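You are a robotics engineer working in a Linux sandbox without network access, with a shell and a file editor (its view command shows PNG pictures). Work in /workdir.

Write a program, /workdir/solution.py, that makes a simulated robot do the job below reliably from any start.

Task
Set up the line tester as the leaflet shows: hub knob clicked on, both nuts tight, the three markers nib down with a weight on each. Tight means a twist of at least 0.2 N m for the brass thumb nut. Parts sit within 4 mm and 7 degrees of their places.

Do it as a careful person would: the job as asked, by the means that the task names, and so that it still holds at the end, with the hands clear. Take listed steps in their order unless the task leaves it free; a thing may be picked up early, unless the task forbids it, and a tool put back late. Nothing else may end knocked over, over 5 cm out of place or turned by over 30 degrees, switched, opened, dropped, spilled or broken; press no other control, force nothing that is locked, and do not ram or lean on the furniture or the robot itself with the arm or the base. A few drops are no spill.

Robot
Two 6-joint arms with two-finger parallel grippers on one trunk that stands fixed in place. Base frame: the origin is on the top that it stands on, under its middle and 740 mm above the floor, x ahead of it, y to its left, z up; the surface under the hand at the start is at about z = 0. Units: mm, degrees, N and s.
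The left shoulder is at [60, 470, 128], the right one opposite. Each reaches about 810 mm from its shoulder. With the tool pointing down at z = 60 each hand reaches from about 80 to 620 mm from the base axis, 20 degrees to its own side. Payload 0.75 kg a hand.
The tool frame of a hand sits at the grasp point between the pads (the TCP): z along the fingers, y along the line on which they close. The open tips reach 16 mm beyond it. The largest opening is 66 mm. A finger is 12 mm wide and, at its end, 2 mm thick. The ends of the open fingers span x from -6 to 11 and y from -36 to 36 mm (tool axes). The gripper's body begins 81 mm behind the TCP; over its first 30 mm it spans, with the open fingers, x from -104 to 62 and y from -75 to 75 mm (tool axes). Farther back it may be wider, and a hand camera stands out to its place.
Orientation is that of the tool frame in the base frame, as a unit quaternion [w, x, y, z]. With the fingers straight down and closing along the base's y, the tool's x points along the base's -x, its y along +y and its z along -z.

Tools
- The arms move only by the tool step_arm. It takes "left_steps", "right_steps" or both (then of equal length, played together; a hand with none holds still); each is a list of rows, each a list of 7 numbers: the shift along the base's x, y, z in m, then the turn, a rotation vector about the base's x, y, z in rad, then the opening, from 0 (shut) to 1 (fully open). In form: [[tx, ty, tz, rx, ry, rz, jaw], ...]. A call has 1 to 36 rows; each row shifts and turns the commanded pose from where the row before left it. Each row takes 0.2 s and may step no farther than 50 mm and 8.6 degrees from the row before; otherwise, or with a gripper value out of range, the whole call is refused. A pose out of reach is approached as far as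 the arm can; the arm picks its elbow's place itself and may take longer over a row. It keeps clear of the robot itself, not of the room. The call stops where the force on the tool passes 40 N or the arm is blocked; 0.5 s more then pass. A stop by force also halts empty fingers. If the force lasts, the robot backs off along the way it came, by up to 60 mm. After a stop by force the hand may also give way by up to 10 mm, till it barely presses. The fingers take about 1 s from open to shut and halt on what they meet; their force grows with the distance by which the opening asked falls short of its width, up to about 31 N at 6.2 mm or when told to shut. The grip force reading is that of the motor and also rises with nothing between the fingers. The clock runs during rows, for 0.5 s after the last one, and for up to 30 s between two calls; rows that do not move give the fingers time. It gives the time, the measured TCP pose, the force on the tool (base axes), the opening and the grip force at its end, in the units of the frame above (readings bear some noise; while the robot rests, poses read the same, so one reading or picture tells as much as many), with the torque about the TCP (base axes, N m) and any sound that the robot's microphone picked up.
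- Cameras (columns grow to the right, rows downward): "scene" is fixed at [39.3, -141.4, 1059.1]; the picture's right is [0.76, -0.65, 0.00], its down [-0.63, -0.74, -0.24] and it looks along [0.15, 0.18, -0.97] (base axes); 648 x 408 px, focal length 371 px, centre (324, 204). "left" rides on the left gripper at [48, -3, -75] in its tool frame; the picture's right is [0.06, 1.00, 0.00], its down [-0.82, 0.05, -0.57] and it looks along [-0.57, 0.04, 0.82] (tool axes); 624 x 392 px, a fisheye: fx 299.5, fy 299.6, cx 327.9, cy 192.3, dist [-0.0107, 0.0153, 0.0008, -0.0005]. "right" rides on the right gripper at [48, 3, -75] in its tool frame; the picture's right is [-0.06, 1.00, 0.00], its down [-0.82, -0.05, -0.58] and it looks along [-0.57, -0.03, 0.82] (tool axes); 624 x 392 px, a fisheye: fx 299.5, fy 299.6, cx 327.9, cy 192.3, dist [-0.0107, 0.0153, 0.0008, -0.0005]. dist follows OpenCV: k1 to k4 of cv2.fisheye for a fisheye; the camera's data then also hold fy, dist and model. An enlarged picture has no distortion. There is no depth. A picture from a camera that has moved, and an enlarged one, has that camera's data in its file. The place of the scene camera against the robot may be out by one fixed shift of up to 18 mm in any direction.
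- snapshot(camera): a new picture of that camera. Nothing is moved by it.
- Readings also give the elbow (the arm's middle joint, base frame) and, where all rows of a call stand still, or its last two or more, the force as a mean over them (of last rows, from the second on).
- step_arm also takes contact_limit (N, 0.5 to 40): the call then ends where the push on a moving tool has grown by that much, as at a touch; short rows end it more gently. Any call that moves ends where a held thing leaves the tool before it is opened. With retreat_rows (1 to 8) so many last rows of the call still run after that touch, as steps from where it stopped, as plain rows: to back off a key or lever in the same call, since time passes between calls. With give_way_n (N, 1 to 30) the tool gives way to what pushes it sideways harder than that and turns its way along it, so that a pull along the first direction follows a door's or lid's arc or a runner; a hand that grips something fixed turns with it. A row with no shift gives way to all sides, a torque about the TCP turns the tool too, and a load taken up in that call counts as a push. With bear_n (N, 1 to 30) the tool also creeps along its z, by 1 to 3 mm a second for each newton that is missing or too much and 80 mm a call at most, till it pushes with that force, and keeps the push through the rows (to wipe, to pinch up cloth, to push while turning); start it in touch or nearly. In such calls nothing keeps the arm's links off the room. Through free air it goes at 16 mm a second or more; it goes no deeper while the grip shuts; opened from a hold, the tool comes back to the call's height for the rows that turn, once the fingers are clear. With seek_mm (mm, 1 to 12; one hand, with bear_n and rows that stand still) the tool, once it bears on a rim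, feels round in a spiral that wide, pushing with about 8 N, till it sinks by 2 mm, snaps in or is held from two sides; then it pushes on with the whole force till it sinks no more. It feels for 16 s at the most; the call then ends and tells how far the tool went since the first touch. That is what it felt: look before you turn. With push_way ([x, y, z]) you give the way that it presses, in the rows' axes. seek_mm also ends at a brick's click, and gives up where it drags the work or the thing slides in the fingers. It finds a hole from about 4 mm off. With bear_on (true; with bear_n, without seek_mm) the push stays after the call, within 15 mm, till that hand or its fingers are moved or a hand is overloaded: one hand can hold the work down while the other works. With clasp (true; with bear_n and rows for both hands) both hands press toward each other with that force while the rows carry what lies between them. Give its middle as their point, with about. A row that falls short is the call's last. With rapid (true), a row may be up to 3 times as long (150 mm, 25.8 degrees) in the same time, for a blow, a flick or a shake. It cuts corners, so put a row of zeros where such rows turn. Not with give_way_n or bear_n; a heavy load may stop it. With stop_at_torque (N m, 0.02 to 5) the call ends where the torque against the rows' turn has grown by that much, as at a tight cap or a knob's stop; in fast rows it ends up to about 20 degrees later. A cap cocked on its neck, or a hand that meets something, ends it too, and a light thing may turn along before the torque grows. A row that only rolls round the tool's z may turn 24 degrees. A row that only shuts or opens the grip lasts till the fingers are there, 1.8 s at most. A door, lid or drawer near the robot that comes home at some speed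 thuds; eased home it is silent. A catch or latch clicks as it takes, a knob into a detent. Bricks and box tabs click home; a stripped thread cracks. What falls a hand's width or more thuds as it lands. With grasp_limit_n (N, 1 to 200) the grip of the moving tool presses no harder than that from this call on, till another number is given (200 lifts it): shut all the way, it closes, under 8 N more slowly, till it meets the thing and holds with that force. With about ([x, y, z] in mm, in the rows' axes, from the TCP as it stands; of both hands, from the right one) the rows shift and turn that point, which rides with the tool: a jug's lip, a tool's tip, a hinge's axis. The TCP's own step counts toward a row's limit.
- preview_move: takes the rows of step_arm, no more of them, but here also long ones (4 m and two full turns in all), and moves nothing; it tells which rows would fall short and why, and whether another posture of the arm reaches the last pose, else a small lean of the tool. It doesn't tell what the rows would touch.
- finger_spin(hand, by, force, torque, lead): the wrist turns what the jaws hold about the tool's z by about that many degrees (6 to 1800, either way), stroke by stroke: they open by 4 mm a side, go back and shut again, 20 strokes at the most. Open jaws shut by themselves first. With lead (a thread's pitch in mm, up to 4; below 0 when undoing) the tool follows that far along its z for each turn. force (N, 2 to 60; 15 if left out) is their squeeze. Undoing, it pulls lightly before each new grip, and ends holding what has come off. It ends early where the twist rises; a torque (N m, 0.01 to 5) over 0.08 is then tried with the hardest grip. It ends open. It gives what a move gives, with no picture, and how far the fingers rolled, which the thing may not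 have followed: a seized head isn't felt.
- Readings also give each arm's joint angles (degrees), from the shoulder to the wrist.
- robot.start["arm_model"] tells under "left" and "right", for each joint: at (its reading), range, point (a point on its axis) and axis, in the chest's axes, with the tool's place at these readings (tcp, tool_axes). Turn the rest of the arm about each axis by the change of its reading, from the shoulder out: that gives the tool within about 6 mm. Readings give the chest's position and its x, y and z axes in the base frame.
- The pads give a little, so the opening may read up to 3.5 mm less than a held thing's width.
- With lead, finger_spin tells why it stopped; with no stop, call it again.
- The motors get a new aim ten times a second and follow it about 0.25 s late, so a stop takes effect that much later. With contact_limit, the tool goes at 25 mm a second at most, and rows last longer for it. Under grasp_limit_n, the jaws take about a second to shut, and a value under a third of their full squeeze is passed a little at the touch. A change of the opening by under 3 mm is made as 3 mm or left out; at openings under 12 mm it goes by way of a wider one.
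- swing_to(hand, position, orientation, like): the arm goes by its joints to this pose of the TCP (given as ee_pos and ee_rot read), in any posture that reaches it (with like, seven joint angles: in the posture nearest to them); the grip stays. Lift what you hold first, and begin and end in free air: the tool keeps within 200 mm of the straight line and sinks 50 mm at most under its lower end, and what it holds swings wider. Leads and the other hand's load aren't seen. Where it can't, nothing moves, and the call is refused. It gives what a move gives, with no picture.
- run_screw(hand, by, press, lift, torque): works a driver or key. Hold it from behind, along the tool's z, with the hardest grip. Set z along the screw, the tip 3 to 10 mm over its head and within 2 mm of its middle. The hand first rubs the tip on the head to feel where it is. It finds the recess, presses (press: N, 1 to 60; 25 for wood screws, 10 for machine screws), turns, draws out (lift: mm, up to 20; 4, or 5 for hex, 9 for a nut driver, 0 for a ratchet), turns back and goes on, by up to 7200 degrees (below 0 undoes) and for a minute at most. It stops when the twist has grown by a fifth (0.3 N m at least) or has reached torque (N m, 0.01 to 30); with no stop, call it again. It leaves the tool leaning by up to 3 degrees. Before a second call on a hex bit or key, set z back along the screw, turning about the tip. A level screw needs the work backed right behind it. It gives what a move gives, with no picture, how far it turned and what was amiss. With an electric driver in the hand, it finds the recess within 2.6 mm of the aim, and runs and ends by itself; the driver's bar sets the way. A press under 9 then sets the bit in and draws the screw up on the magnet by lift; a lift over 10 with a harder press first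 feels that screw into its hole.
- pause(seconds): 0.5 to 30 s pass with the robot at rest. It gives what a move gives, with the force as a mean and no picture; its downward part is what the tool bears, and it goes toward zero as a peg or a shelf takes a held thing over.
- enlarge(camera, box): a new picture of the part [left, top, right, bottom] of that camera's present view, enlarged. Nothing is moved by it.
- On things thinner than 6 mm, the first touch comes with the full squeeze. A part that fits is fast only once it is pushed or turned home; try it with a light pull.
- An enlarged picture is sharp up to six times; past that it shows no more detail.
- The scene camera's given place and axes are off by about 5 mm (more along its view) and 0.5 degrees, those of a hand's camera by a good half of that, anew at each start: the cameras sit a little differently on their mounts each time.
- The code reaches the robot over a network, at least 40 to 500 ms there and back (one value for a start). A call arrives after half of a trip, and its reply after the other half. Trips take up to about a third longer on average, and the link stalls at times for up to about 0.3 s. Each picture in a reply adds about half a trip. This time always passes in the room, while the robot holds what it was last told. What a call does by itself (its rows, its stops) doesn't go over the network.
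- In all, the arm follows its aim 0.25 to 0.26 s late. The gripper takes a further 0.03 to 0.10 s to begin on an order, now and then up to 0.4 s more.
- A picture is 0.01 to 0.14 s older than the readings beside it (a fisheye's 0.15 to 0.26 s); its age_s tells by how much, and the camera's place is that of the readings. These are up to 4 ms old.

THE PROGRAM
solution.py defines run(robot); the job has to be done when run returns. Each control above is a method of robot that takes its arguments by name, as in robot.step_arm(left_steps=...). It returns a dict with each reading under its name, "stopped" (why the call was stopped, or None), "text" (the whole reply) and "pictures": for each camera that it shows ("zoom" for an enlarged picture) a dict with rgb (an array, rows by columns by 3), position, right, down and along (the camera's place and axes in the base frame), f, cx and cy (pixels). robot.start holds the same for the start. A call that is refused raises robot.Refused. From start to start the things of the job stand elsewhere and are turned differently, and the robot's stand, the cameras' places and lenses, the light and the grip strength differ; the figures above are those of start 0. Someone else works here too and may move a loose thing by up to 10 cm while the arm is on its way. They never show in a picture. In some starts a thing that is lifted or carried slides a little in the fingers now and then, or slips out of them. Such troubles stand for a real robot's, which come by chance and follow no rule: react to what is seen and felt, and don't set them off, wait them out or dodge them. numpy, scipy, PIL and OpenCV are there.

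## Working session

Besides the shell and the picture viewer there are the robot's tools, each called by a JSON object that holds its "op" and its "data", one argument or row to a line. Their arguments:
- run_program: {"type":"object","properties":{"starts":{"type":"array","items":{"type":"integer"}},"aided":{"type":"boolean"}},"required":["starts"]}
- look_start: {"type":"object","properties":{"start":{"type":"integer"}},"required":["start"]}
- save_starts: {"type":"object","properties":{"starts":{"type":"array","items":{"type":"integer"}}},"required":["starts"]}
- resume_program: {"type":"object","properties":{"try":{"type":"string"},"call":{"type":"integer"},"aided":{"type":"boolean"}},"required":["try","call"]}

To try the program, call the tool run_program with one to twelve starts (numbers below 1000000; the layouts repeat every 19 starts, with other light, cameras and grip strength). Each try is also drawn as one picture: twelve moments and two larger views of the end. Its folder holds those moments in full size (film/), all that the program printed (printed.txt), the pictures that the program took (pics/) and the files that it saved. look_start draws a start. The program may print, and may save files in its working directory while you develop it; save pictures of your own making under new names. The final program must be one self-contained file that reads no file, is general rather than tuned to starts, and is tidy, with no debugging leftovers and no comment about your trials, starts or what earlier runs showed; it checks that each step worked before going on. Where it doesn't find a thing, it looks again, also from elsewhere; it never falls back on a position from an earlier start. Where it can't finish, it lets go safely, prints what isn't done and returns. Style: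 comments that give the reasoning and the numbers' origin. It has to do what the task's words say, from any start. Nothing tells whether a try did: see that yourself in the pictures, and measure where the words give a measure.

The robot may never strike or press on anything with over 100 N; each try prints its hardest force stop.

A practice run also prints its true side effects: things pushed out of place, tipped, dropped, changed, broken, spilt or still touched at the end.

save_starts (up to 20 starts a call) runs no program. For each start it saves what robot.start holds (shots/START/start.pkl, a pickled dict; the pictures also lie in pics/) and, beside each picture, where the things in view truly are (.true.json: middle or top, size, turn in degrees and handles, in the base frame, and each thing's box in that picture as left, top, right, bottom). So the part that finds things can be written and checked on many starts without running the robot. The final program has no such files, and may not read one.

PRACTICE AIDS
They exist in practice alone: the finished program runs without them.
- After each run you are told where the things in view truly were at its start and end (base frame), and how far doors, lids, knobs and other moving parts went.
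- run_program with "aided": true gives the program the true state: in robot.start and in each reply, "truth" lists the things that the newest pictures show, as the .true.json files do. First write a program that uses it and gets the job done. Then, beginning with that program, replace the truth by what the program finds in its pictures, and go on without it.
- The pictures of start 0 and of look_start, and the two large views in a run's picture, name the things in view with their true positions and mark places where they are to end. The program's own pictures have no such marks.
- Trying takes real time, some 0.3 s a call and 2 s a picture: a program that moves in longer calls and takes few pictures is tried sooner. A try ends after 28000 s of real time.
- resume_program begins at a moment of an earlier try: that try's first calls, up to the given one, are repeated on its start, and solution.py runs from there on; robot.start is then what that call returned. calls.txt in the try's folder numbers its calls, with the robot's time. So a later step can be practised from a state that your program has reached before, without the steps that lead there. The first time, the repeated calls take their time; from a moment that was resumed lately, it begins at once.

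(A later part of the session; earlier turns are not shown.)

```bash
cd /workdir; cat runs/051_start80/printed.txt; cat dev/seq.py | head -40; sed -n 570,640p runs/051_start80/calls.txt | cut -c1-220
```

```text
A nut is tight: the wrist read 0.31 N m.
A nut is tight: the wrist read 0.33 N m.
Trouble: the weight is not where it was put.
Trouble: the weight is not where it was put.
Trouble: no way to take the weight.
Trouble: no way to take the weight.
Trouble: no way to take the weight.
Trouble: no way to take the weight.
Trouble: no way to take the weight.
Trouble: no way to take the weight.
Trouble: no way to take the weight.
Trouble: no way to take the weight.
Giving up: 8 attempts have failed.
Not done: weight.
"""seq.py RUN [a b]: calls of a plain run; S = scene picture, L/R hand pictures (w = wide)"""
import sys,glob,os,json
d='/workdir/runs/'+sys.argv[1]; rows=[l.split() for l in open(d+'/calls.txt')]
fs=sorted(glob.glob(d+'/pics/*.json'),key=lambda f:int(os.path.basename(f).split('_')[0])); sc=json.load(open(d+'/pics/000_scene.json'))['position']; fs=iter([f for f in fs if int(os.path.basename(f).split('_')[0])>0])
out=[]
for r in rows:
    t={'step_arm':'.','swing_to':'~'}.get(r[3])
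    if not t: j=json.load(open(next(fs))); t='S' if j['position']==sc else 'w' if j['f']<345 else 'p'; t=t if r[3]=='enlarge' else 'O'
    out.append((int(r[0]),float(r[1]),t))
if len(sys.argv)>2: print(' '.join('%d%s%s'%(c,t,'%.0f'%(s-out[c-2][1]) if t in '.~' else '') for c,s,t in out if int(sys.argv[2])<=c<=int(sys.argv[3])))
else: print(' '.join('%d(%ds)'%(c,s) for k,(c,s,t) in enumerate(out) if t=='S' and out[k-1][2] not in 'SO'))
570 1354.4 s step_arm
571 1355.9 s step_arm
572 1357.2 s step_arm
573 1359.8 s step_arm
574 1360.0 s enlarge
575 1370.0 s step_arm
576 1372.3 s step_arm
577 1372.5 s enlarge
578 1372.9 s enlarge
579 1375.8 s step_arm
580 1377.7 s step_arm
581 1379.0 s step_arm
582 1382.3 s step_arm
583 1382.5 s enlarge
584 1391.4 s step_arm
585 1392.5 s step_arm
586 1392.7 s enlarge
587 1393.1 s enlarge
588 1396.4 s step_arm
589 1396.6 s enlarge
590 1397.0 s enlarge
591 1397.5 s enlarge
592 1400.3 s step_arm
593 1402.9 s step_arm
594 1405.6 s step_arm
595 1407.3 s step_arm
596 1409.2 s step_arm
597 1412.6 s step_arm
598 1415.9 s step_arm
599 1419.2 s step_arm
600 1421.6 s step_arm
601 1423.1 s step_arm
602 1423.3 s enlarge
603 1423.8 s enlarge
604 1424.3 s enlarge
605 1427.1 s step_arm
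606 1429.6 s step_arm
607 1432.3 s step_arm
608 1435.1 s step_arm
609 1436.8 s step_arm
610 1440.1 s step_arm
611 1442.0 s step_arm
612 1445.4 s step_arm
613 1448.7 s step_arm
614 1452.0 s step_arm
615 1454.3 s step_arm
616 1455.9 s step_arm
617 1456.1 s enlarge
618 1456.5 s enlarge
619 1457.1 s enlarge
620 1459.9 s step_arm
621 1462.4 s step_arm
622 1465.1 s step_arm
623 1467.9 s step_arm
624 1470.6 s step_arm
625 1472.3 s step_arm
626 1474.2 s step_arm
627 1476.8 s step_arm
628 1478.1 s step_arm
629 1481.0 s step_arm
630 1481.2 s enlarge
631 1489.6 s step_arm
632 1489.8 s enlarge
633 1490.2 s enlarge
634 1492.9 s step_arm
635 1494.8 s step_arm
636 1496.1 s step_arm
637 1499.5 s step_arm
638 1499.7 s enlarge
639 1508.6 s step_arm
640 1513.5 s step_arm
```

```bash
cd /workdir; cat src/20_vision.py; cat src/30_kit.py; grep -n "def refit" -A16 src/*.py; grep -n "def leeway" -A12 src/*.py; grep -n "def fit_part" -A30 src/48_search.py
```

```text
# ---------------------------------------------------------------------------
# Seeing: the known shapes are laid over the edges in a picture.
# ---------------------------------------------------------------------------

class View:
    """An enlarged (undistorted) picture and the pose of the camera that took it."""

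    def __init__(self, picture):
        self.rgb = np.ascontiguousarray(picture['rgb'])
        # The square root evens out the contrast of dark and bright things.
        roots = np.float32(np.sqrt(np.arange(256) / max(np.percentile(self.rgb[::3, ::3], 70), 10)) * 100)
        self.tone = cv2.GaussianBlur(roots[self.rgb], (0, 0), 0.6)
        axes = np.c_[picture['right'], picture['down'], picture['along']]
        self.T = pose(picture['position'], rot(rotvec(axes)))
        self.f = picture['f']
        self.centre = np.array([picture['cx'], picture['cy']]) - 0.5
        self.size = np.array(self.rgb.shape[1::-1])
        self.grain = max(0.12, float(np.median(np.abs(self.tone[:, 2:] - self.tone[:, :-2]))) / 2)
        self.screens = []  # parts of the robot that are in this picture
        self.explained = np.zeros(self.rgb.shape[:2], np.uint8)  # pixels that a search leaves aside

    @property
    def eye(self):
        return self.T[:3, 3]

    def project(self, points):
        local = (points - self.eye) @ self.T[:3, :3]
        return self.f * local[..., :2] / np.maximum(local[..., 2:], 1e-3) + self.centre

    def inside(self, pixels, border=3):
        return np.all((pixels > border) & (pixels < self.size - 1 - border), axis=-1)

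    def shows(self, points, others=(), margin=0.0, border=3):
        """Which points are in the picture, and not behind the robot or other things."""
        shown = self.inside(self.project(points), border)
        for body in [*self.screens, *others]:
            index = np.flatnonzero(shown)
            rays, middle = unit(points[index] - self.eye), body.centre - self.eye
            index = index[np.linalg.norm(np.cross(rays, middle), axis=1) < body.size + margin]
            if len(index):
                shown[index] = ~body.hides(points[index], self.eye, margin)
        return shown

    def explain(self, bodies):
        """Sets aside the outlines of known things, so that a search does not take them for a part's."""
        self.explained[:] = 0
        for body in [*self.screens, *bodies]:
            for hull in (solid.hulls[0] for solid in body.solids):
                for corners in (apply(body.T, hull), apply(body.T, hull[hull[:, 2] == hull[:, 2].max()])):
                    depth = (corners - self.eye) @ self.T[:3, 2]
                    if depth.min() > 5:
                        outline = cv2.convexHull(self.project(corners).round().astype(np.int32))
                        cv2.polylines(self.explained, [outline], True, 1, int(min(2 * self.f / depth.mean(), 12)) + 1)

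    def normals(self, points, tangents):
        pixels = self.project(points)
        along = unit(self.project(points + 0.1 * tangents) - pixels)
        return pixels, along[..., ::-1] * [1, -1]

    def colour(self, points):
        """The name of the colour at these points. The bench is near grey, which takes out the cast."""
        neutral = np.median(self.rgb[::4, ::4], axis=(0, 1))
        red, green, blue = np.median(sample(self.rgb, self.project(points)[None])[0], axis=0) / neutral + 0.05
        if red > 1.7 * green:
            return 'red'
        return 'yellow' if red > 1.5 * blue else 'blue' if blue > 1.5 * red else 'grey'

    def contrast(self, pixels, normals, reach):
        """Strength of the colour step across each edge, at each pixel up to reach from it."""
        across = np.arange(-reach - 1, reach + 2)[None, :, None] * normals[:, None]
        along = (normals[:, ::-1] * [1, -1])[:, None]
        tone = sum(sample(self.tone, pixels[:, None] + across + k * along) for k in (-2, -1, 0, 1, 2)) / 5
        return np.sqrt(np.mean((tone[:, 2:] - tone[:, :-2]) ** 2, axis=2)) / 2

    def edges_near(self, pixels, normals, reach):
        """Offsets (pixels) of the steps across each edge, and how sure each is (0 to 1)."""
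        step = self.contrast(pixels, normals, reach + 3)
        before, here, after = step[:, 2:-4], step[:, 3:-3], step[:, 4:-2]
        peak = (here > before) & (here >= after)
        offset = np.arange(-reach, reach + 1) + np.clip(
            0.5 * (after - before) / (2 * here - before - after + 1e-6), -0.5, 0.5)
        # A true edge is sharp; shadows and shading fall off over more than three pixels.
        sharp = np.maximum(here - 0.8 * np.minimum(step[:, :-6], step[:, 6:]) - self.grain, 0)
        peak &= sample(self.explained, pixels[:, None] + offset[..., None] * normals[:, None]) == 0
        return offset, peak * sharp ** 2 / (sharp ** 2 + (0.35 + self.grain) ** 2)


def sample(image, pixels):
    pixels = np.clip(pixels, -9, 9999).astype(np.float32)
    return cv2.remap(image, pixels[..., 0], pixels[..., 1], cv2.INTER_LINEAR, borderMode=cv2.BORDER_REPLICATE)


def visible_edges(view, bodies, others=(), spacing=7, margin=0.0):
    points, tangents = [np.zeros((0, 3))], [np.zeros((0, 3))]
    for body in bodies:
        p, t = body.edges(view.eye, spacing / view.f)
        shown = view.shows(p, [b for b in (*bodies, *others) if b is not body], margin)
        points.append(p[shown])
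        tangents.append(t[shown])
    points, tangents = np.vstack(points), np.vstack(tangents)
    new = view.explained[tuple(view.project(points).round().astype(int).T[::-1])] == 0
    return points[new], tangents[new]


class Fit:
    """The rigid motion that lays edges onto pictures.

    sights: (view, points, tangents) for each picture. freedom: one row (shift, turn about the
    point) for each way in which they may move, as long as the expected error. slack: the mm by
    which the pictures may disagree among themselves. Every step near an edge draws on it,
    weighted by a bell whose width shrinks from blur to one pixel.
    """

    def __init__(self, sights, freedom, about, blur=4.0, slack=0.0):
        self.sights = [sight for sight in sights if len(sight[1])]
        self.freedom, self.about, self.slack = np.array(freedom, float).reshape(-1, 6), about, slack
        ways = len(self.freedom)
        boldness = np.concatenate([np.linalg.norm(tangents, axis=1) for _, _, tangents in sights] + [[]])
        self.amount, self.motion, self.hits = np.zeros(ways + 2 * len(self.sights)), np.eye(4), 0 * boldness
        information = prior = np.eye(len(self.amount))
        while self.sights:
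            rates, offsets, sure = self.measure(int(2.5 * blur) + 2)
            change = np.zeros(len(self.amount))
            for _ in range(4):
                miss = offsets - (rates @ change)[:, None]
                pull = sure * np.exp(-0.5 * (miss / blur) ** 2)
                # Neighbouring points err alike, so each counts as good to 1.5 bell widths only.
                pull *= (boldness / (pull.sum(1) + 0.15) / (1.5 * blur) ** 2)[:, None]
                information = (rates.T * pull.sum(1)) @ rates + prior
                change += np.linalg.solve(information, rates.T @ (pull * miss).sum(1) - self.amount - change)
            self.amount += change
            self.motion = twist(self.amount[:ways] @ self.freedom, about)
            if blur <= 0.8:
                self.hits = boldness * (sure * np.exp(-0.5 * (miss / 1.1) ** 4)).max(1)
                break
            blur = max(0.8, blur * 0.62)
        self.count = boldness.sum()
        self.share = self.hits.sum() / max(self.count, 1)
        self.evidence = self.hits.sum() - 0.45 * (boldness ** 1.5).sum()  # edges found, against edges missed
        self.spread = self.freedom.T @ np.linalg.inv(information)[:ways, :ways] @ self.freedom

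    def measure(self, reach):
        """How fast each edge point moves across its edge with each amount, and the steps near it."""
        rates, offsets, sure = [], [], []
        for k, (view, points, tangents) in enumerate(self.sights):
            moved = apply(self.motion, points)
            pixels, normals = view.normals(moved, tangents @ self.motion[:3, :3].T)
            local = (moved - view.eye) @ view.T[:3, :3]
            depth = np.maximum(local[:, 2:], 5)
            lean = (normals * local[:, :2]).sum(1, keepdims=True) / depth
            gain = (np.c_[normals, -lean] * view.f / depth) @ view.T[:3, :3].T
            nudge = np.eye(len(self.amount))[len(self.freedom) + 2 * k:][:2] * self.slack * view.f / depth.mean()
            rates.append(normals @ nudge)
            rates[-1][:, :len(self.freedom)] = (
                np.c_[gain, np.cross(moved - apply(self.motion, self.about), gain)] @ self.freedom.T)
            found = view.edges_near(pixels + nudge @ self.amount, normals, reach)
            offsets.append(found[0])
            sure.append(found[1] * view.inside(pixels)[:, None])
        return np.vstack(rates), np.vstack(offsets), np.vstack(sure)


def freedom(shifts=(), turns=()):
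    return np.array([np.r_[s, 0, 0, 0] for s in shifts] + [np.r_[0, 0, 0, t] for t in turns], float)


def any_way(mm, degrees):
    return freedom(np.eye(3) * mm, np.eye(3) * degrees * DEG)


def edge_maps(view, width):
    """For eight directions, how near each pixel is to an edge across that direction."""
    dx, dy = (cv2.Sobel(view.tone, cv2.CV_32F, *order) / 8 for order in ((1, 0), (0, 1)))
    xx, xy, yy = (cv2.GaussianBlur(m.mean(2), (0, 0), 0.7) for m in (dx * dx, dx * dy, dy * dy))
    step = np.sqrt(np.hypot(xx - yy, 2 * xy))
    sharp = cv2.morphologyEx(step, cv2.MORPH_TOPHAT, np.ones((7, 7), np.uint8))
    sharp *= step > 0.6 * cv2.dilate(step, np.ones((3, 3), np.uint8))  # a strong edge is no wider than a weak one
    sure = sharp ** 2 / (sharp ** 2 + (0.25 + view.grain) ** 2)
    sure[view.explained > 0] = 0
    twice = np.arctan2(2 * xy, xx - yy)
    maps = []
    for k in range(8):
        one = (sure * np.maximum(np.cos(twice - k * np.pi / 4), 0) ** 4).astype(np.float32)
        one = cv2.dilate(one, np.ones((2 * int(width / 2) + 1,) * 2, np.uint8))
        maps.append(cv2.GaussianBlur(one, (0, 0), max(0.4, width / 2)))
    return np.array(maps)


def direction(normals):
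    return np.round(np.arctan2(normals[..., 1], normals[..., 0]) * 8 / np.pi).astype(int) % 8


def edge_scores(view, maps, pixels, normals):
    """How well edges at these pixels agree with the picture; 0 outside of it."""
    spot = np.round(np.clip(pixels, 0, view.size - 1)).astype(int)
    return maps[direction(normals), spot[..., 1], spot[..., 0]] * view.inside(pixels)


def search_turn(view, points, tangents, degrees, keep=4):
    """Turns of the scene about the camera, up to so many degrees, under which its edges fit best."""
    step = max(4.0 / view.f, degrees * DEG / 12)
    maps = edge_maps(view, step * view.f * 1.3)
    pick = np.linspace(0, len(points) - 1, min(len(points), 250)).astype(int)
    sight, normals = points[pick] - view.eye, view.normals(points[pick], tangents[pick])[1]
    fine, coarse = (np.arange(-int(degrees * DEG / s), int(degrees * DEG / s) + 1) * s for s in (step, 1.5 * step))
    grid = np.stack(np.meshgrid(coarse, fine, fine, indexing='ij'), -1)[..., ::-1]
    grid = grid @ align(Z, unit(sight).mean(0)).T
    score = np.zeros(grid.shape[:3])
    for k, layer in enumerate(grid):
        turned = sight @ Rotation.from_rotvec(layer.reshape(-1, 3)).as_matrix().transpose(0, 2, 1)
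        score[k] = edge_scores(view, maps, view.project(turned + view.eye), normals).mean(1).reshape(score.shape[1:])
    peaks = np.argwhere(score == ndimage.maximum_filter(score, 3))
    peaks = sorted(map(tuple, peaks), key=lambda index: -score[index])[:keep]
    return [twist(np.r_[0, 0, 0, grid[index]], view.eye) for index in peaks]
# ---------------------------------------------------------------------------
# The kit. Its sizes were measured in close-ups, to about 0.3 mm. The tester's frame lies on the
# bench under the spindle, with the coloured dots toward -x. A part's frame lies in the middle of
# its foot, with z up as the leaflet has it mounted.
# ---------------------------------------------------------------------------

BOARD_TOP, PLATE_TOP, SPINDLE_TOP, POST_TOP = 9, 21, 41, 109
POSTS, DOT_X = (-114, 114), -86
HOLES = (34, -55, 74)  # loaded in this order the turntable stays level; two weights on one side tip it
STAND_RADIUS = 30
BLOCK_HOLES = [(-91, y, 13) for y in (215, 275, 335)]
PITCH, THREAD = 1.25, 7.6  # M8; a nut slides down its post to this far over the bridge

BOARD = Body([Box((-179.7, -380, 0), (139.7, 380, BOARD_TOP))])
PLATE = Body([Box((-94.6, -134.7, BOARD_TOP), (94.6, 134.7, PLATE_TOP)),
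              Drum(4, PLATE_TOP, SPINDLE_TOP, (0, 1.5), foot_seen=False),
              *[Drum(4, PLATE_TOP, POST_TOP, (0, 1), (0, y), foot_seen=False) for y in POSTS],
              *[Mark(5.3, PLATE_TOP, at=(DOT_X, y)) for y in HOLES]])
HOLDERS = [Body([Box((-107, 198, BOARD_TOP), (-73, 352, 64), seen=False)]),  # the markers' block
           Body([Drum(STAND_RADIUS, BOARD_TOP, 39, at=(50, -270), seen=False),  # the card's stand and its peg
                 Drum(6, 39, 47, at=(50, -270), seen=False)]),
           Body([Box((-176, y - 7, BOARD_TOP), (-124, y + 7, 19), seen=False) for y in (-70, 70)])]  # bridge rests
CLOTH = [(28, -444), (8, -444), (-45, -492), (-45, -640), (15, -700), (100, -560), (85, -482)]
KEEP_OFF = [Body([Hull([(x, y, z) for x, y in CLOTH for z in (0, 15)] + [*circle(50, 50, 8, (15, -550))[0]]),
                  Box((-110, -645, 0), (-45, -484, 30), seen=False)]),
            Body([Hull([(x, y, z) for x, z in ((163, 0), (298, 282), (330, 0)) for y in (-20, 412)])])]  # leaflet
TOP = Box((-900, -900, -200), (900, 900, 0))
# The bench stands in a corner: the wall behind it, the whiteboard on the wall to its right, and that one's tray.
WALLS = [Box((378, -900, 0), (900, 900, 900)), Box((-900, -900, 0), (900, -678, 900)),
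         Box((-900, -900, 0), (-435, -600, 330))]

# How a part may be found resting: (tilt of its axis in degrees, height over what is under it,
# number of headings to try). 26 degrees is a part with one side on the board's edge.
STANDS = [(0, 0, 1)]
TUMBLES = [(0, 0, 1), (26, 0, 8), (90, 0, 16), (180, 0, 1)]


class Kind(Body):
    """A sort of part. It is gripped across width, at one of the heights in grips."""

    def __init__(self, name, colour, shapes, width, grips, stances, seldom=(), count=1):
        super().__init__(shapes)
        self.name, self.colour, self.count = name, colour, count
        self.width, self.grips, self.stances, self.seldom = width, grips, stances, seldom
        self.height, self.middle = self.corners[:, 2].max(), self.middle * Z
        self.kind, self.mounted, self.evidence = self, False, 0.0


RING = Kind('bearing ring', 'yellow', [Drum(16, 0, 8), Mark(4.5, 8, 1, 1), Mark(4.5, 0, -1, 1)],
            32, (8, 9.5), [(0, 0, 1), (26, 0, 12)], [(50, 0, 12), (90, 0, 16)])
TURNTABLE = Kind('turntable', 'grey', [Drum(85, 0, 8), Drum(8, 8, 30, (0, 1.5), foot_seen=False)],
                 16, (19,), STANDS, [(5, 0, 12), (10, 0, 12)])
CARD = Kind('card', 'grey', [Drum(80, 0, 2), Mark(8.75, 2)],
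            2, (), [(0, 30, 1)], [(0, 0, 1), (0, 14, 1), *itertools.product((8, 16, 25, 35), (-15, 0, 15), [12])])
KNOB = Kind('hub knob', 'red', [Drum(14, 0, 24, (0, 1.5)), Mark(8.2, 0, -1, 1)], 28, (14,), TUMBLES)
SLEEVE = Kind('sleeve', 'grey', [Drum(10, 0, 58, side=0.7), Mark(4.5, 58, 1, 1), Mark(4.5, 0, -1, 1)],
              20, (44, 30), [(0, 0, 1), (90, 0, 15)], [(78, 0, 24)], count=2)
BRIDGE = Kind('bridge', 'yellow', [Box((-20, -130, 0), (20, 130, 12)),
                                   *[Mark(11.9, 12, 1, 1, (0, y)) for y in HOLES],
                                   *[Mark(4.75, 12, 1, 1, (0, y)) for y in POSTS]],
              40, (5,), [(0, 10, 1)], [(0, 0, 120), (0, 10, 120)])
NUT = Kind('nut', 'yellow', [Drum(12.75, 4, 15.2), Drum(8.2, 0, 4), Mark(4.3, 15.2), Mark(4.3, 0, -1)],
           26, (10, 13, 6.5), TUMBLES, [(38, 0, 12)], count=2)
BUSH = Kind('bush', 'grey', [Drum(15, 12, 28), Drum(11.5, 0, 12), Mark(8.5, 28, 1, 2), Mark(8.5, 0, -1)],
            30, (23, 20, 16), TUMBLES, count=3)
MARKERS = {colour: Kind(name + ' marker', colour,
                        [Drum(8, 122, 138, (0, 1)), Drum(8, 18, 122), Drum(3, 0, 18, seen=False)],
                        16, (120,), [(0, 4, 1)], [(90, 0, 60), (82, 0, 60)])
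           for name, colour in (('black', 'grey'), ('blue', 'blue'), ('red', 'red'))}
WEIGHT = Kind('weight', 'grey', [Drum(12.5, 13.6, 22, (0, 1.5), side=FAINT), Drum(12.5, 0, 13.6, side=FAINT),
                                 Mark(8.4, 0, -1, 1)], 25, (12,), TUMBLES, count=3)
FLAT = [TURNTABLE, CARD, BRIDGE]  # others may come to lie on these
SMALL = [RING, KNOB, SLEEVE, NUT, BUSH, *MARKERS.values(), WEIGHT]


def span(part, hold):
    """A part's size between the pads, which may hold it by its sides or by its ends."""
    return part.height if abs(hold[1, 2]) > 0.7 else part.width


@functools.lru_cache(None)
def surface(kind):
    """Points all over a part, near enough to each other that no post passes between them."""
    axes = (np.linspace(a, b, int((b - a) / 7) + 2) for a, b in zip(kind.corners.min(0), kind.corners.max(0)))
    grid = np.array(list(itertools.product(*axes)))
    return np.vstack([kind.corners, grid[kind.distance(grid) < 0.1]])
src/48_search.py:111:def refit(part, view, others, moves):
src/48_search.py-112-    """Fits a part in one close-up: from where it is believed to be, else from the best of many starts."""
src/48_search.py-113-    believed, about = part.T, part.centre
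src/48_search.py-114-    points, tangents = visible_edges(view, [part], others, spacing=12)
src/48_search.py-115-    fits = [(0, fit_part(part, [view], others, moves, 3), part.T)]
src/48_search.py-116-    if fits[0][1].share < 0.8 and len(points):
src/48_search.py-117-        # Half of the starts only shift the part, since that is the likelier error.
src/48_search.py-118-        amounts = np.random.default_rng(0).normal(size=(3000, len(moves)))
src/48_search.py-119-        amounts[::2, 3:] = 0
src/48_search.py-120-        motions, surprise = amounts @ moves, 0.004 * (amounts ** 2).sum(1)
src/48_search.py-121-        moved = points + motions[:, None, :3] + np.cross(motions[:, None, 3:], points - about)
src/48_search.py-122-        scores = edge_scores(view, edge_maps(view, 4), view.project(moved), view.normals(points, tangents)[1])
src/48_search.py-123-        for k in np.argsort(surprise - np.average(scores, 1, np.linalg.norm(tangents, axis=1)))[:4]:
src/48_search.py-124-            part.T = twist(motions[k], about) @ believed
src/48_search.py-125-            fits.append((0.02 + surprise[k], fit_part(part, [view], others, moves, 3), part.T))
src/48_search.py-126-    # Edges that a shift hides behind a finger count as missed.
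src/48_search.py-127-    least = max(fits[0][1].count, 1)
src/48_search.py:132:def leeway(part, mm):
src/48_search.py-133-    """How a resting part may differ from where it is believed to be."""
src/48_search.py-134-    axis = part.T[:3, 2]
src/48_search.py-135-    if abs(axis[2]) < 0.05:
src/48_search.py-136-        turns = [8 * Z, 0.5 * np.cross(axis, Z)]
src/48_search.py-137-    elif abs(axis[2]) < 0.997:
src/48_search.py-138-        turns = [*(7 * part.T[:3, :2].T)]
src/48_search.py-139-    else:
src/48_search.py-140-        turns = [*(part.T[:3, :2].T * (1.5 if part.kind in MARKERS.values() else 0.2))]
src/48_search.py-141-    return freedom([mm * X, mm * Y, 1.3 * Z], np.array(turns + [2 * Z] * (part.kind is BRIDGE)) * DEG)
src/48_search.py-142-
102:def fit_part(part, views, others, moves, blur, slack=0.4):
103-    """Moves a part onto its edges in the pictures. Its outline changes as it turns, hence twice."""
104-    for width in (blur, min(blur, 5 * slack)):
105-        sights = [(view, *visible_edges(view, [part], others, spacing=5, margin=0.7)) for view in views]
106-        fit = Fit(sights, moves, part.centre, width, slack * (len(views) > 1))
107-        part.T = fit.motion @ part.T
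108-    return fit
109-
110-
111-def refit(part, view, others, moves):
112-    """Fits a part in one close-up: from where it is believed to be, else from the best of many starts."""
113-    believed, about = part.T, part.centre
114-    points, tangents = visible_edges(view, [part], others, spacing=12)
115-    fits = [(0, fit_part(part, [view], others, moves, 3), part.T)]
116-    if fits[0][1].share < 0.8 and len(points):
117-        # Half of the starts only shift the part, since that is the likelier error.
118-        amounts = np.random.default_rng(0).normal(size=(3000, len(moves)))
119-        amounts[::2, 3:] = 0
120-        motions, surprise = amounts @ moves, 0.004 * (amounts ** 2).sum(1)
121-        moved = points + motions[:, None, :3] + np.cross(motions[:, None, 3:], points - about)
122-        scores = edge_scores(view, edge_maps(view, 4), view.project(moved), view.normals(points, tangents)[1])
123-        for k in np.argsort(surprise - np.average(scores, 1, np.linalg.norm(tangents, axis=1)))[:4]:
124-            part.T = twist(motions[k], about) @ believed
125-            fits.append((0.02 + surprise[k], fit_part(part, [view], others, moves, 3), part.T))
126-    # Edges that a shift hides behind a finger count as missed.
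127-    least = max(fits[0][1].count, 1)
128-    _, fit, part.T = max(fits, key=lambda entry: entry[1].hits.sum() / max(entry[1].count, least) - entry[0])
129-    return fit
130-
131-
132-def leeway(part, mm):
```

```bash
cd /workdir; cat dev/lean.py; cat dev/pics.py; cat dev/lib.py; grep -n "def look\|def picture\|def body" -A16 src/45_hand.py; ls runs/051_start80 | head; ls runs | tail -50 | tr '\n' ' '; ls runs/019*/ | head -40 | tr '\n' ' '
```

```text
"""offline: last review of plain runs; cache registered close views"""
import sys,json,os,pickle
from lib import *
from ends import ENDS
from PIL import Image
class B(Bench):
    def __init__(s): pass
def pic(f):
    j=json.load(open(f)); j['rgb']=np.array(Image.open(f[:-5]+'.png').convert('RGB')); return j
def world(run):
    y0,(x,y,yaw),*_=ENDS[run]
    b=B(); b.frame=shift(359,y0,0); P=pose((x,y,0),rz(yaw*DEG))
    b.landmarks=[BOARD.at(b.frame),PLATE.at(P)]; b.holders=[h.at(b.frame) for h in HOLDERS+KEEP_OFF]; b.parts=[]
    b.dots=collections.Counter({(h,c):1 for h,c in zip(HOLES,('blue','red','grey'))})
    j=Job.__new__(Job); j.bench=b; j.steps=j.leaflet()
    for st in j.steps:
        st.part=st.kind.at(j.seat(st)); st.part.mounted=True; b.parts.append(st.part)
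    return j
def closeups(run,j):
    fs=sorted(glob.glob('/workdir/runs/%s/pics/*_zoom.json'%run),key=lambda f:int(os.path.basename(f).split('_')[0]))[-18:]
    cache='/workdir/tmp/lean_%s.pkl'%run
    if not os.path.exists(cache):
        out=[]
        for w in fs[::2]:
            v=View(pic(w)); given=v.T; assert v.f<345,w
            fit=j.bench.register(v,(v.eye,any_way(8,3)))
            fit=j.bench.register(v,(v.eye,any_way(3,.5)))
            out.append((v.T@inv(given),fit and fit.share))
        pickle.dump(out,open(cache,'wb'))
    out=pickle.load(open(cache,'rb')); views=[]
    for p,(M,share) in zip(fs[1::2],out):
        v=View(pic(p)); v.T=M@v.T; v.share=share; views.append(v)
    return views
if __name__=='__main__':
  for run in sys.argv[1:] or ENDS:
    j=world(run); views=closeups(run,j); print(run,[round(v.share or 0,2) for v in views])
    ims=[]
    for k,st in enumerate(j.steps[-3:]):
        vs=views[3*k:3*k+3]; j.bench.close_views=lambda part:vs
        ok=j.shows_on_seat(st,st.part); seat=j.seat(st)
        print('  ',ok,'ev %.0f'%st.part.evidence,'measured',apply(inv(seat),st.part.centre)[:2],'true/plate',np.array(ENDS[run][3][k])-seat[:2,3],'true/bush',np.array(ENDS[run][3][k])-ENDS[run][2][k])
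        for v in vs:
            v.explained[:]=0
            ims.append(draw(v,visible_edges(v,j.bench.parts+[j.bench.plate])[0],scale=.66))
    save(ims)
"""pics.py RUN cols scale calls...: montage of the pictures taken at these calls of a plain run"""
import sys,glob,os,cv2,numpy as np,json
d='/workdir/runs/'+sys.argv[1]; cols=int(sys.argv[2]); sc=float(sys.argv[3])
calls=[int(l.split()[0]) for l in open(d+'/calls.txt') if l.split()[3] in('enlarge','snapshot')]
fs=sorted(glob.glob(d+'/pics/*.png'),key=lambda f:int(os.path.basename(f).split('_')[0])); fs=[f for f in fs if int(os.path.basename(f).split('_')[0])>0]
print(len(calls),len(fs)); m=dict(zip(calls,fs)); ims=[]
for c in map(int,sys.argv[4:]):
    im=cv2.imread(m[c]); im=np.clip(255*(im/np.percentile(im,99.5))**.7,0,255).astype(np.uint8); o=np.zeros((624,648,3),np.uint8); o[:im.shape[0],:im.shape[1]]=im[:624,:648]
    o=cv2.resize(o,None,fx=sc,fy=sc,interpolation=cv2.INTER_AREA); cv2.putText(o,str(c),(4,16),0,.6,(0,255,255),1); ims.append(o); j=json.load(open(m[c][:-3]+'json')); print(c,os.path.basename(m[c]),j['position'],j['along'])
while len(ims)%cols: ims.append(0*ims[0])
cv2.imwrite('/workdir/tmp/m.png',np.vstack([np.hstack(ims[k:k+cols]) for k in range(0,len(ims),cols)]))
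"""dev: load the src pieces into one namespace"""
import glob,sys
sys.path.insert(0,'/workdir/dev')
from rec import *
from mont import mont
for _f in sorted(glob.glob('/workdir/src/*.py')):
    exec(compile(open(_f).read(),_f,'exec'))
np.set_printoptions(precision=2,suppress=True,linewidth=200)
def draw(view,points=None,hits=None,scale=1,g=0.7,text=''):
    im=np.clip(255*(view.rgb[...,::-1]/np.percentile(view.rgb,99.5))**g,0,255).astype(np.uint8)
    im=cv2.resize(im,None,fx=scale,fy=scale,interpolation=cv2.INTER_CUBIC if scale>=1 else cv2.INTER_AREA)
    if points is not None and len(points):
        for k,p in enumerate(np.clip((view.project(points)+.5)*scale-.5,-99,9999)):
            c=(0,255,0) if hits is None or hits[k]>0.4 else (0,0,255)
            cv2.circle(im,(int(round(p[0]*16)),int(round(p[1]*16))),12,c,-1,cv2.LINE_AA,4)
    cv2.putText(im,text,(4,14),0,0.5,(0,255,255),1)
    return im
def save(ims,cols=3): mont(ims,min(cols,len(ims)),'/workdir/tmp/m.png')
210:    def body(self):
211-        return gripper(round(self.width)).at(self.T)
212-
213-    def links(self):
214-        """The upper arm and the forearm, as generous drums."""
215-        joints = [self.kinematics.shoulder, *self.kinematics.chain(self.q)[:2]]
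216-        return [LINK.at(pose(a, align(Z, b - a))) for a, b in zip(joints, joints[1:])]
217-
218-    def skin(self, q, opening):
219-        """Points on the gripper, in the forearm and in the upper arm's crook, and the room that each wants."""
220-        T = self.calibration.true_pose(q)
221-        points, room = gripper_skin(round(opening))
222-        forearm = np.linspace(self.kinematics.chain(q)[0], apply(T, -HAND * Z), 9)
223-        crook = apply(self.calibration.upper_arm(q), [UPPER_ARM * Z + side * 28 * Y for side in (-1, 1)])
224-        return np.vstack([apply(T, points), forearm, crook]), np.r_[room, np.full(9, 50), 30, 30]
225-
226:    def look(self, point, radius):
227-        """A picture of so many mm round a point."""
228-        local = apply(inv(self.T @ self.mount), point)
229-        return self.picture(local, np.clip(radius / max(local[2], 1), 0.17, 0.95))
230-
231:    def picture(self, direction, half):
232-        view = View(self.robot.enlarge(camera=self.side, box=self.lens.box(direction, half))['pictures']['zoom'])
233-        q = self.kinematics.inverse(view.T @ inv(self.given_mount), self.q)
234-        self.q = self.q if q is None else q
235-        self.calibration.move_to(self.q)
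236-        return self.place(view)
237-
238-    def place(self, view):
239-        view.T = self.T @ self.mount
240-        if self.part:
241-            self.part.T = self.T @ self.hold
242-        view.screens = [self.body()]
243-        return view
244-
245-    def find_own_fingers(self):
246-        """The camera sits some mm off its given place; the fingertips' outline tells where."""
247-        sights = []
calls.txt
film
film.png
pics
printed.txt
solution.py
034_start45 034_start46 035_start45 036_start0 036_start32 036_start42 036_start45 037_start47 037_start63 037_start64 037_start65 038_start49 038_start50 038_start52 038_start53 039_start50 040_start50 041_start54 041_start55 041_start56 041_start58 042_start59 042_start60 042_start61 042_start62 043_start67 043_start70 043_start76 043_start83 044_start83 045_start76 045_start83 046_start76 047_start76 048_start68 048_start69 048_start79 048_start95 049_start102 049_start66 049_start71 049_start84 050_start72 050_start73 050_start75 050_start82 051_start77 051_start78 051_start80 051_start81 runs/019_start20/: calls.txt ck_0.pkl ck_1.pkl ck_10.pkl ck_11.pkl ck_12.pkl ck_13.pkl ck_14.pkl ck_15.pkl ck_16.pkl ck_17.pkl ck_18.pkl ck_2.pkl ck_3.pkl ck_4.pkl ck_5.pkl ck_6.pkl ck_7.pkl ck_8.pkl ck_9.pkl film film.png log.pkl log.pkl.01 log.pkl.02 log.pkl.03 log.pkl.04 log.pkl.05 pics printed.txt solution.py trace.txt  runs/019_start25/: calls.txt ck_0.pkl ck_1.pkl ck_10.pkl ck_11.pkl 
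```

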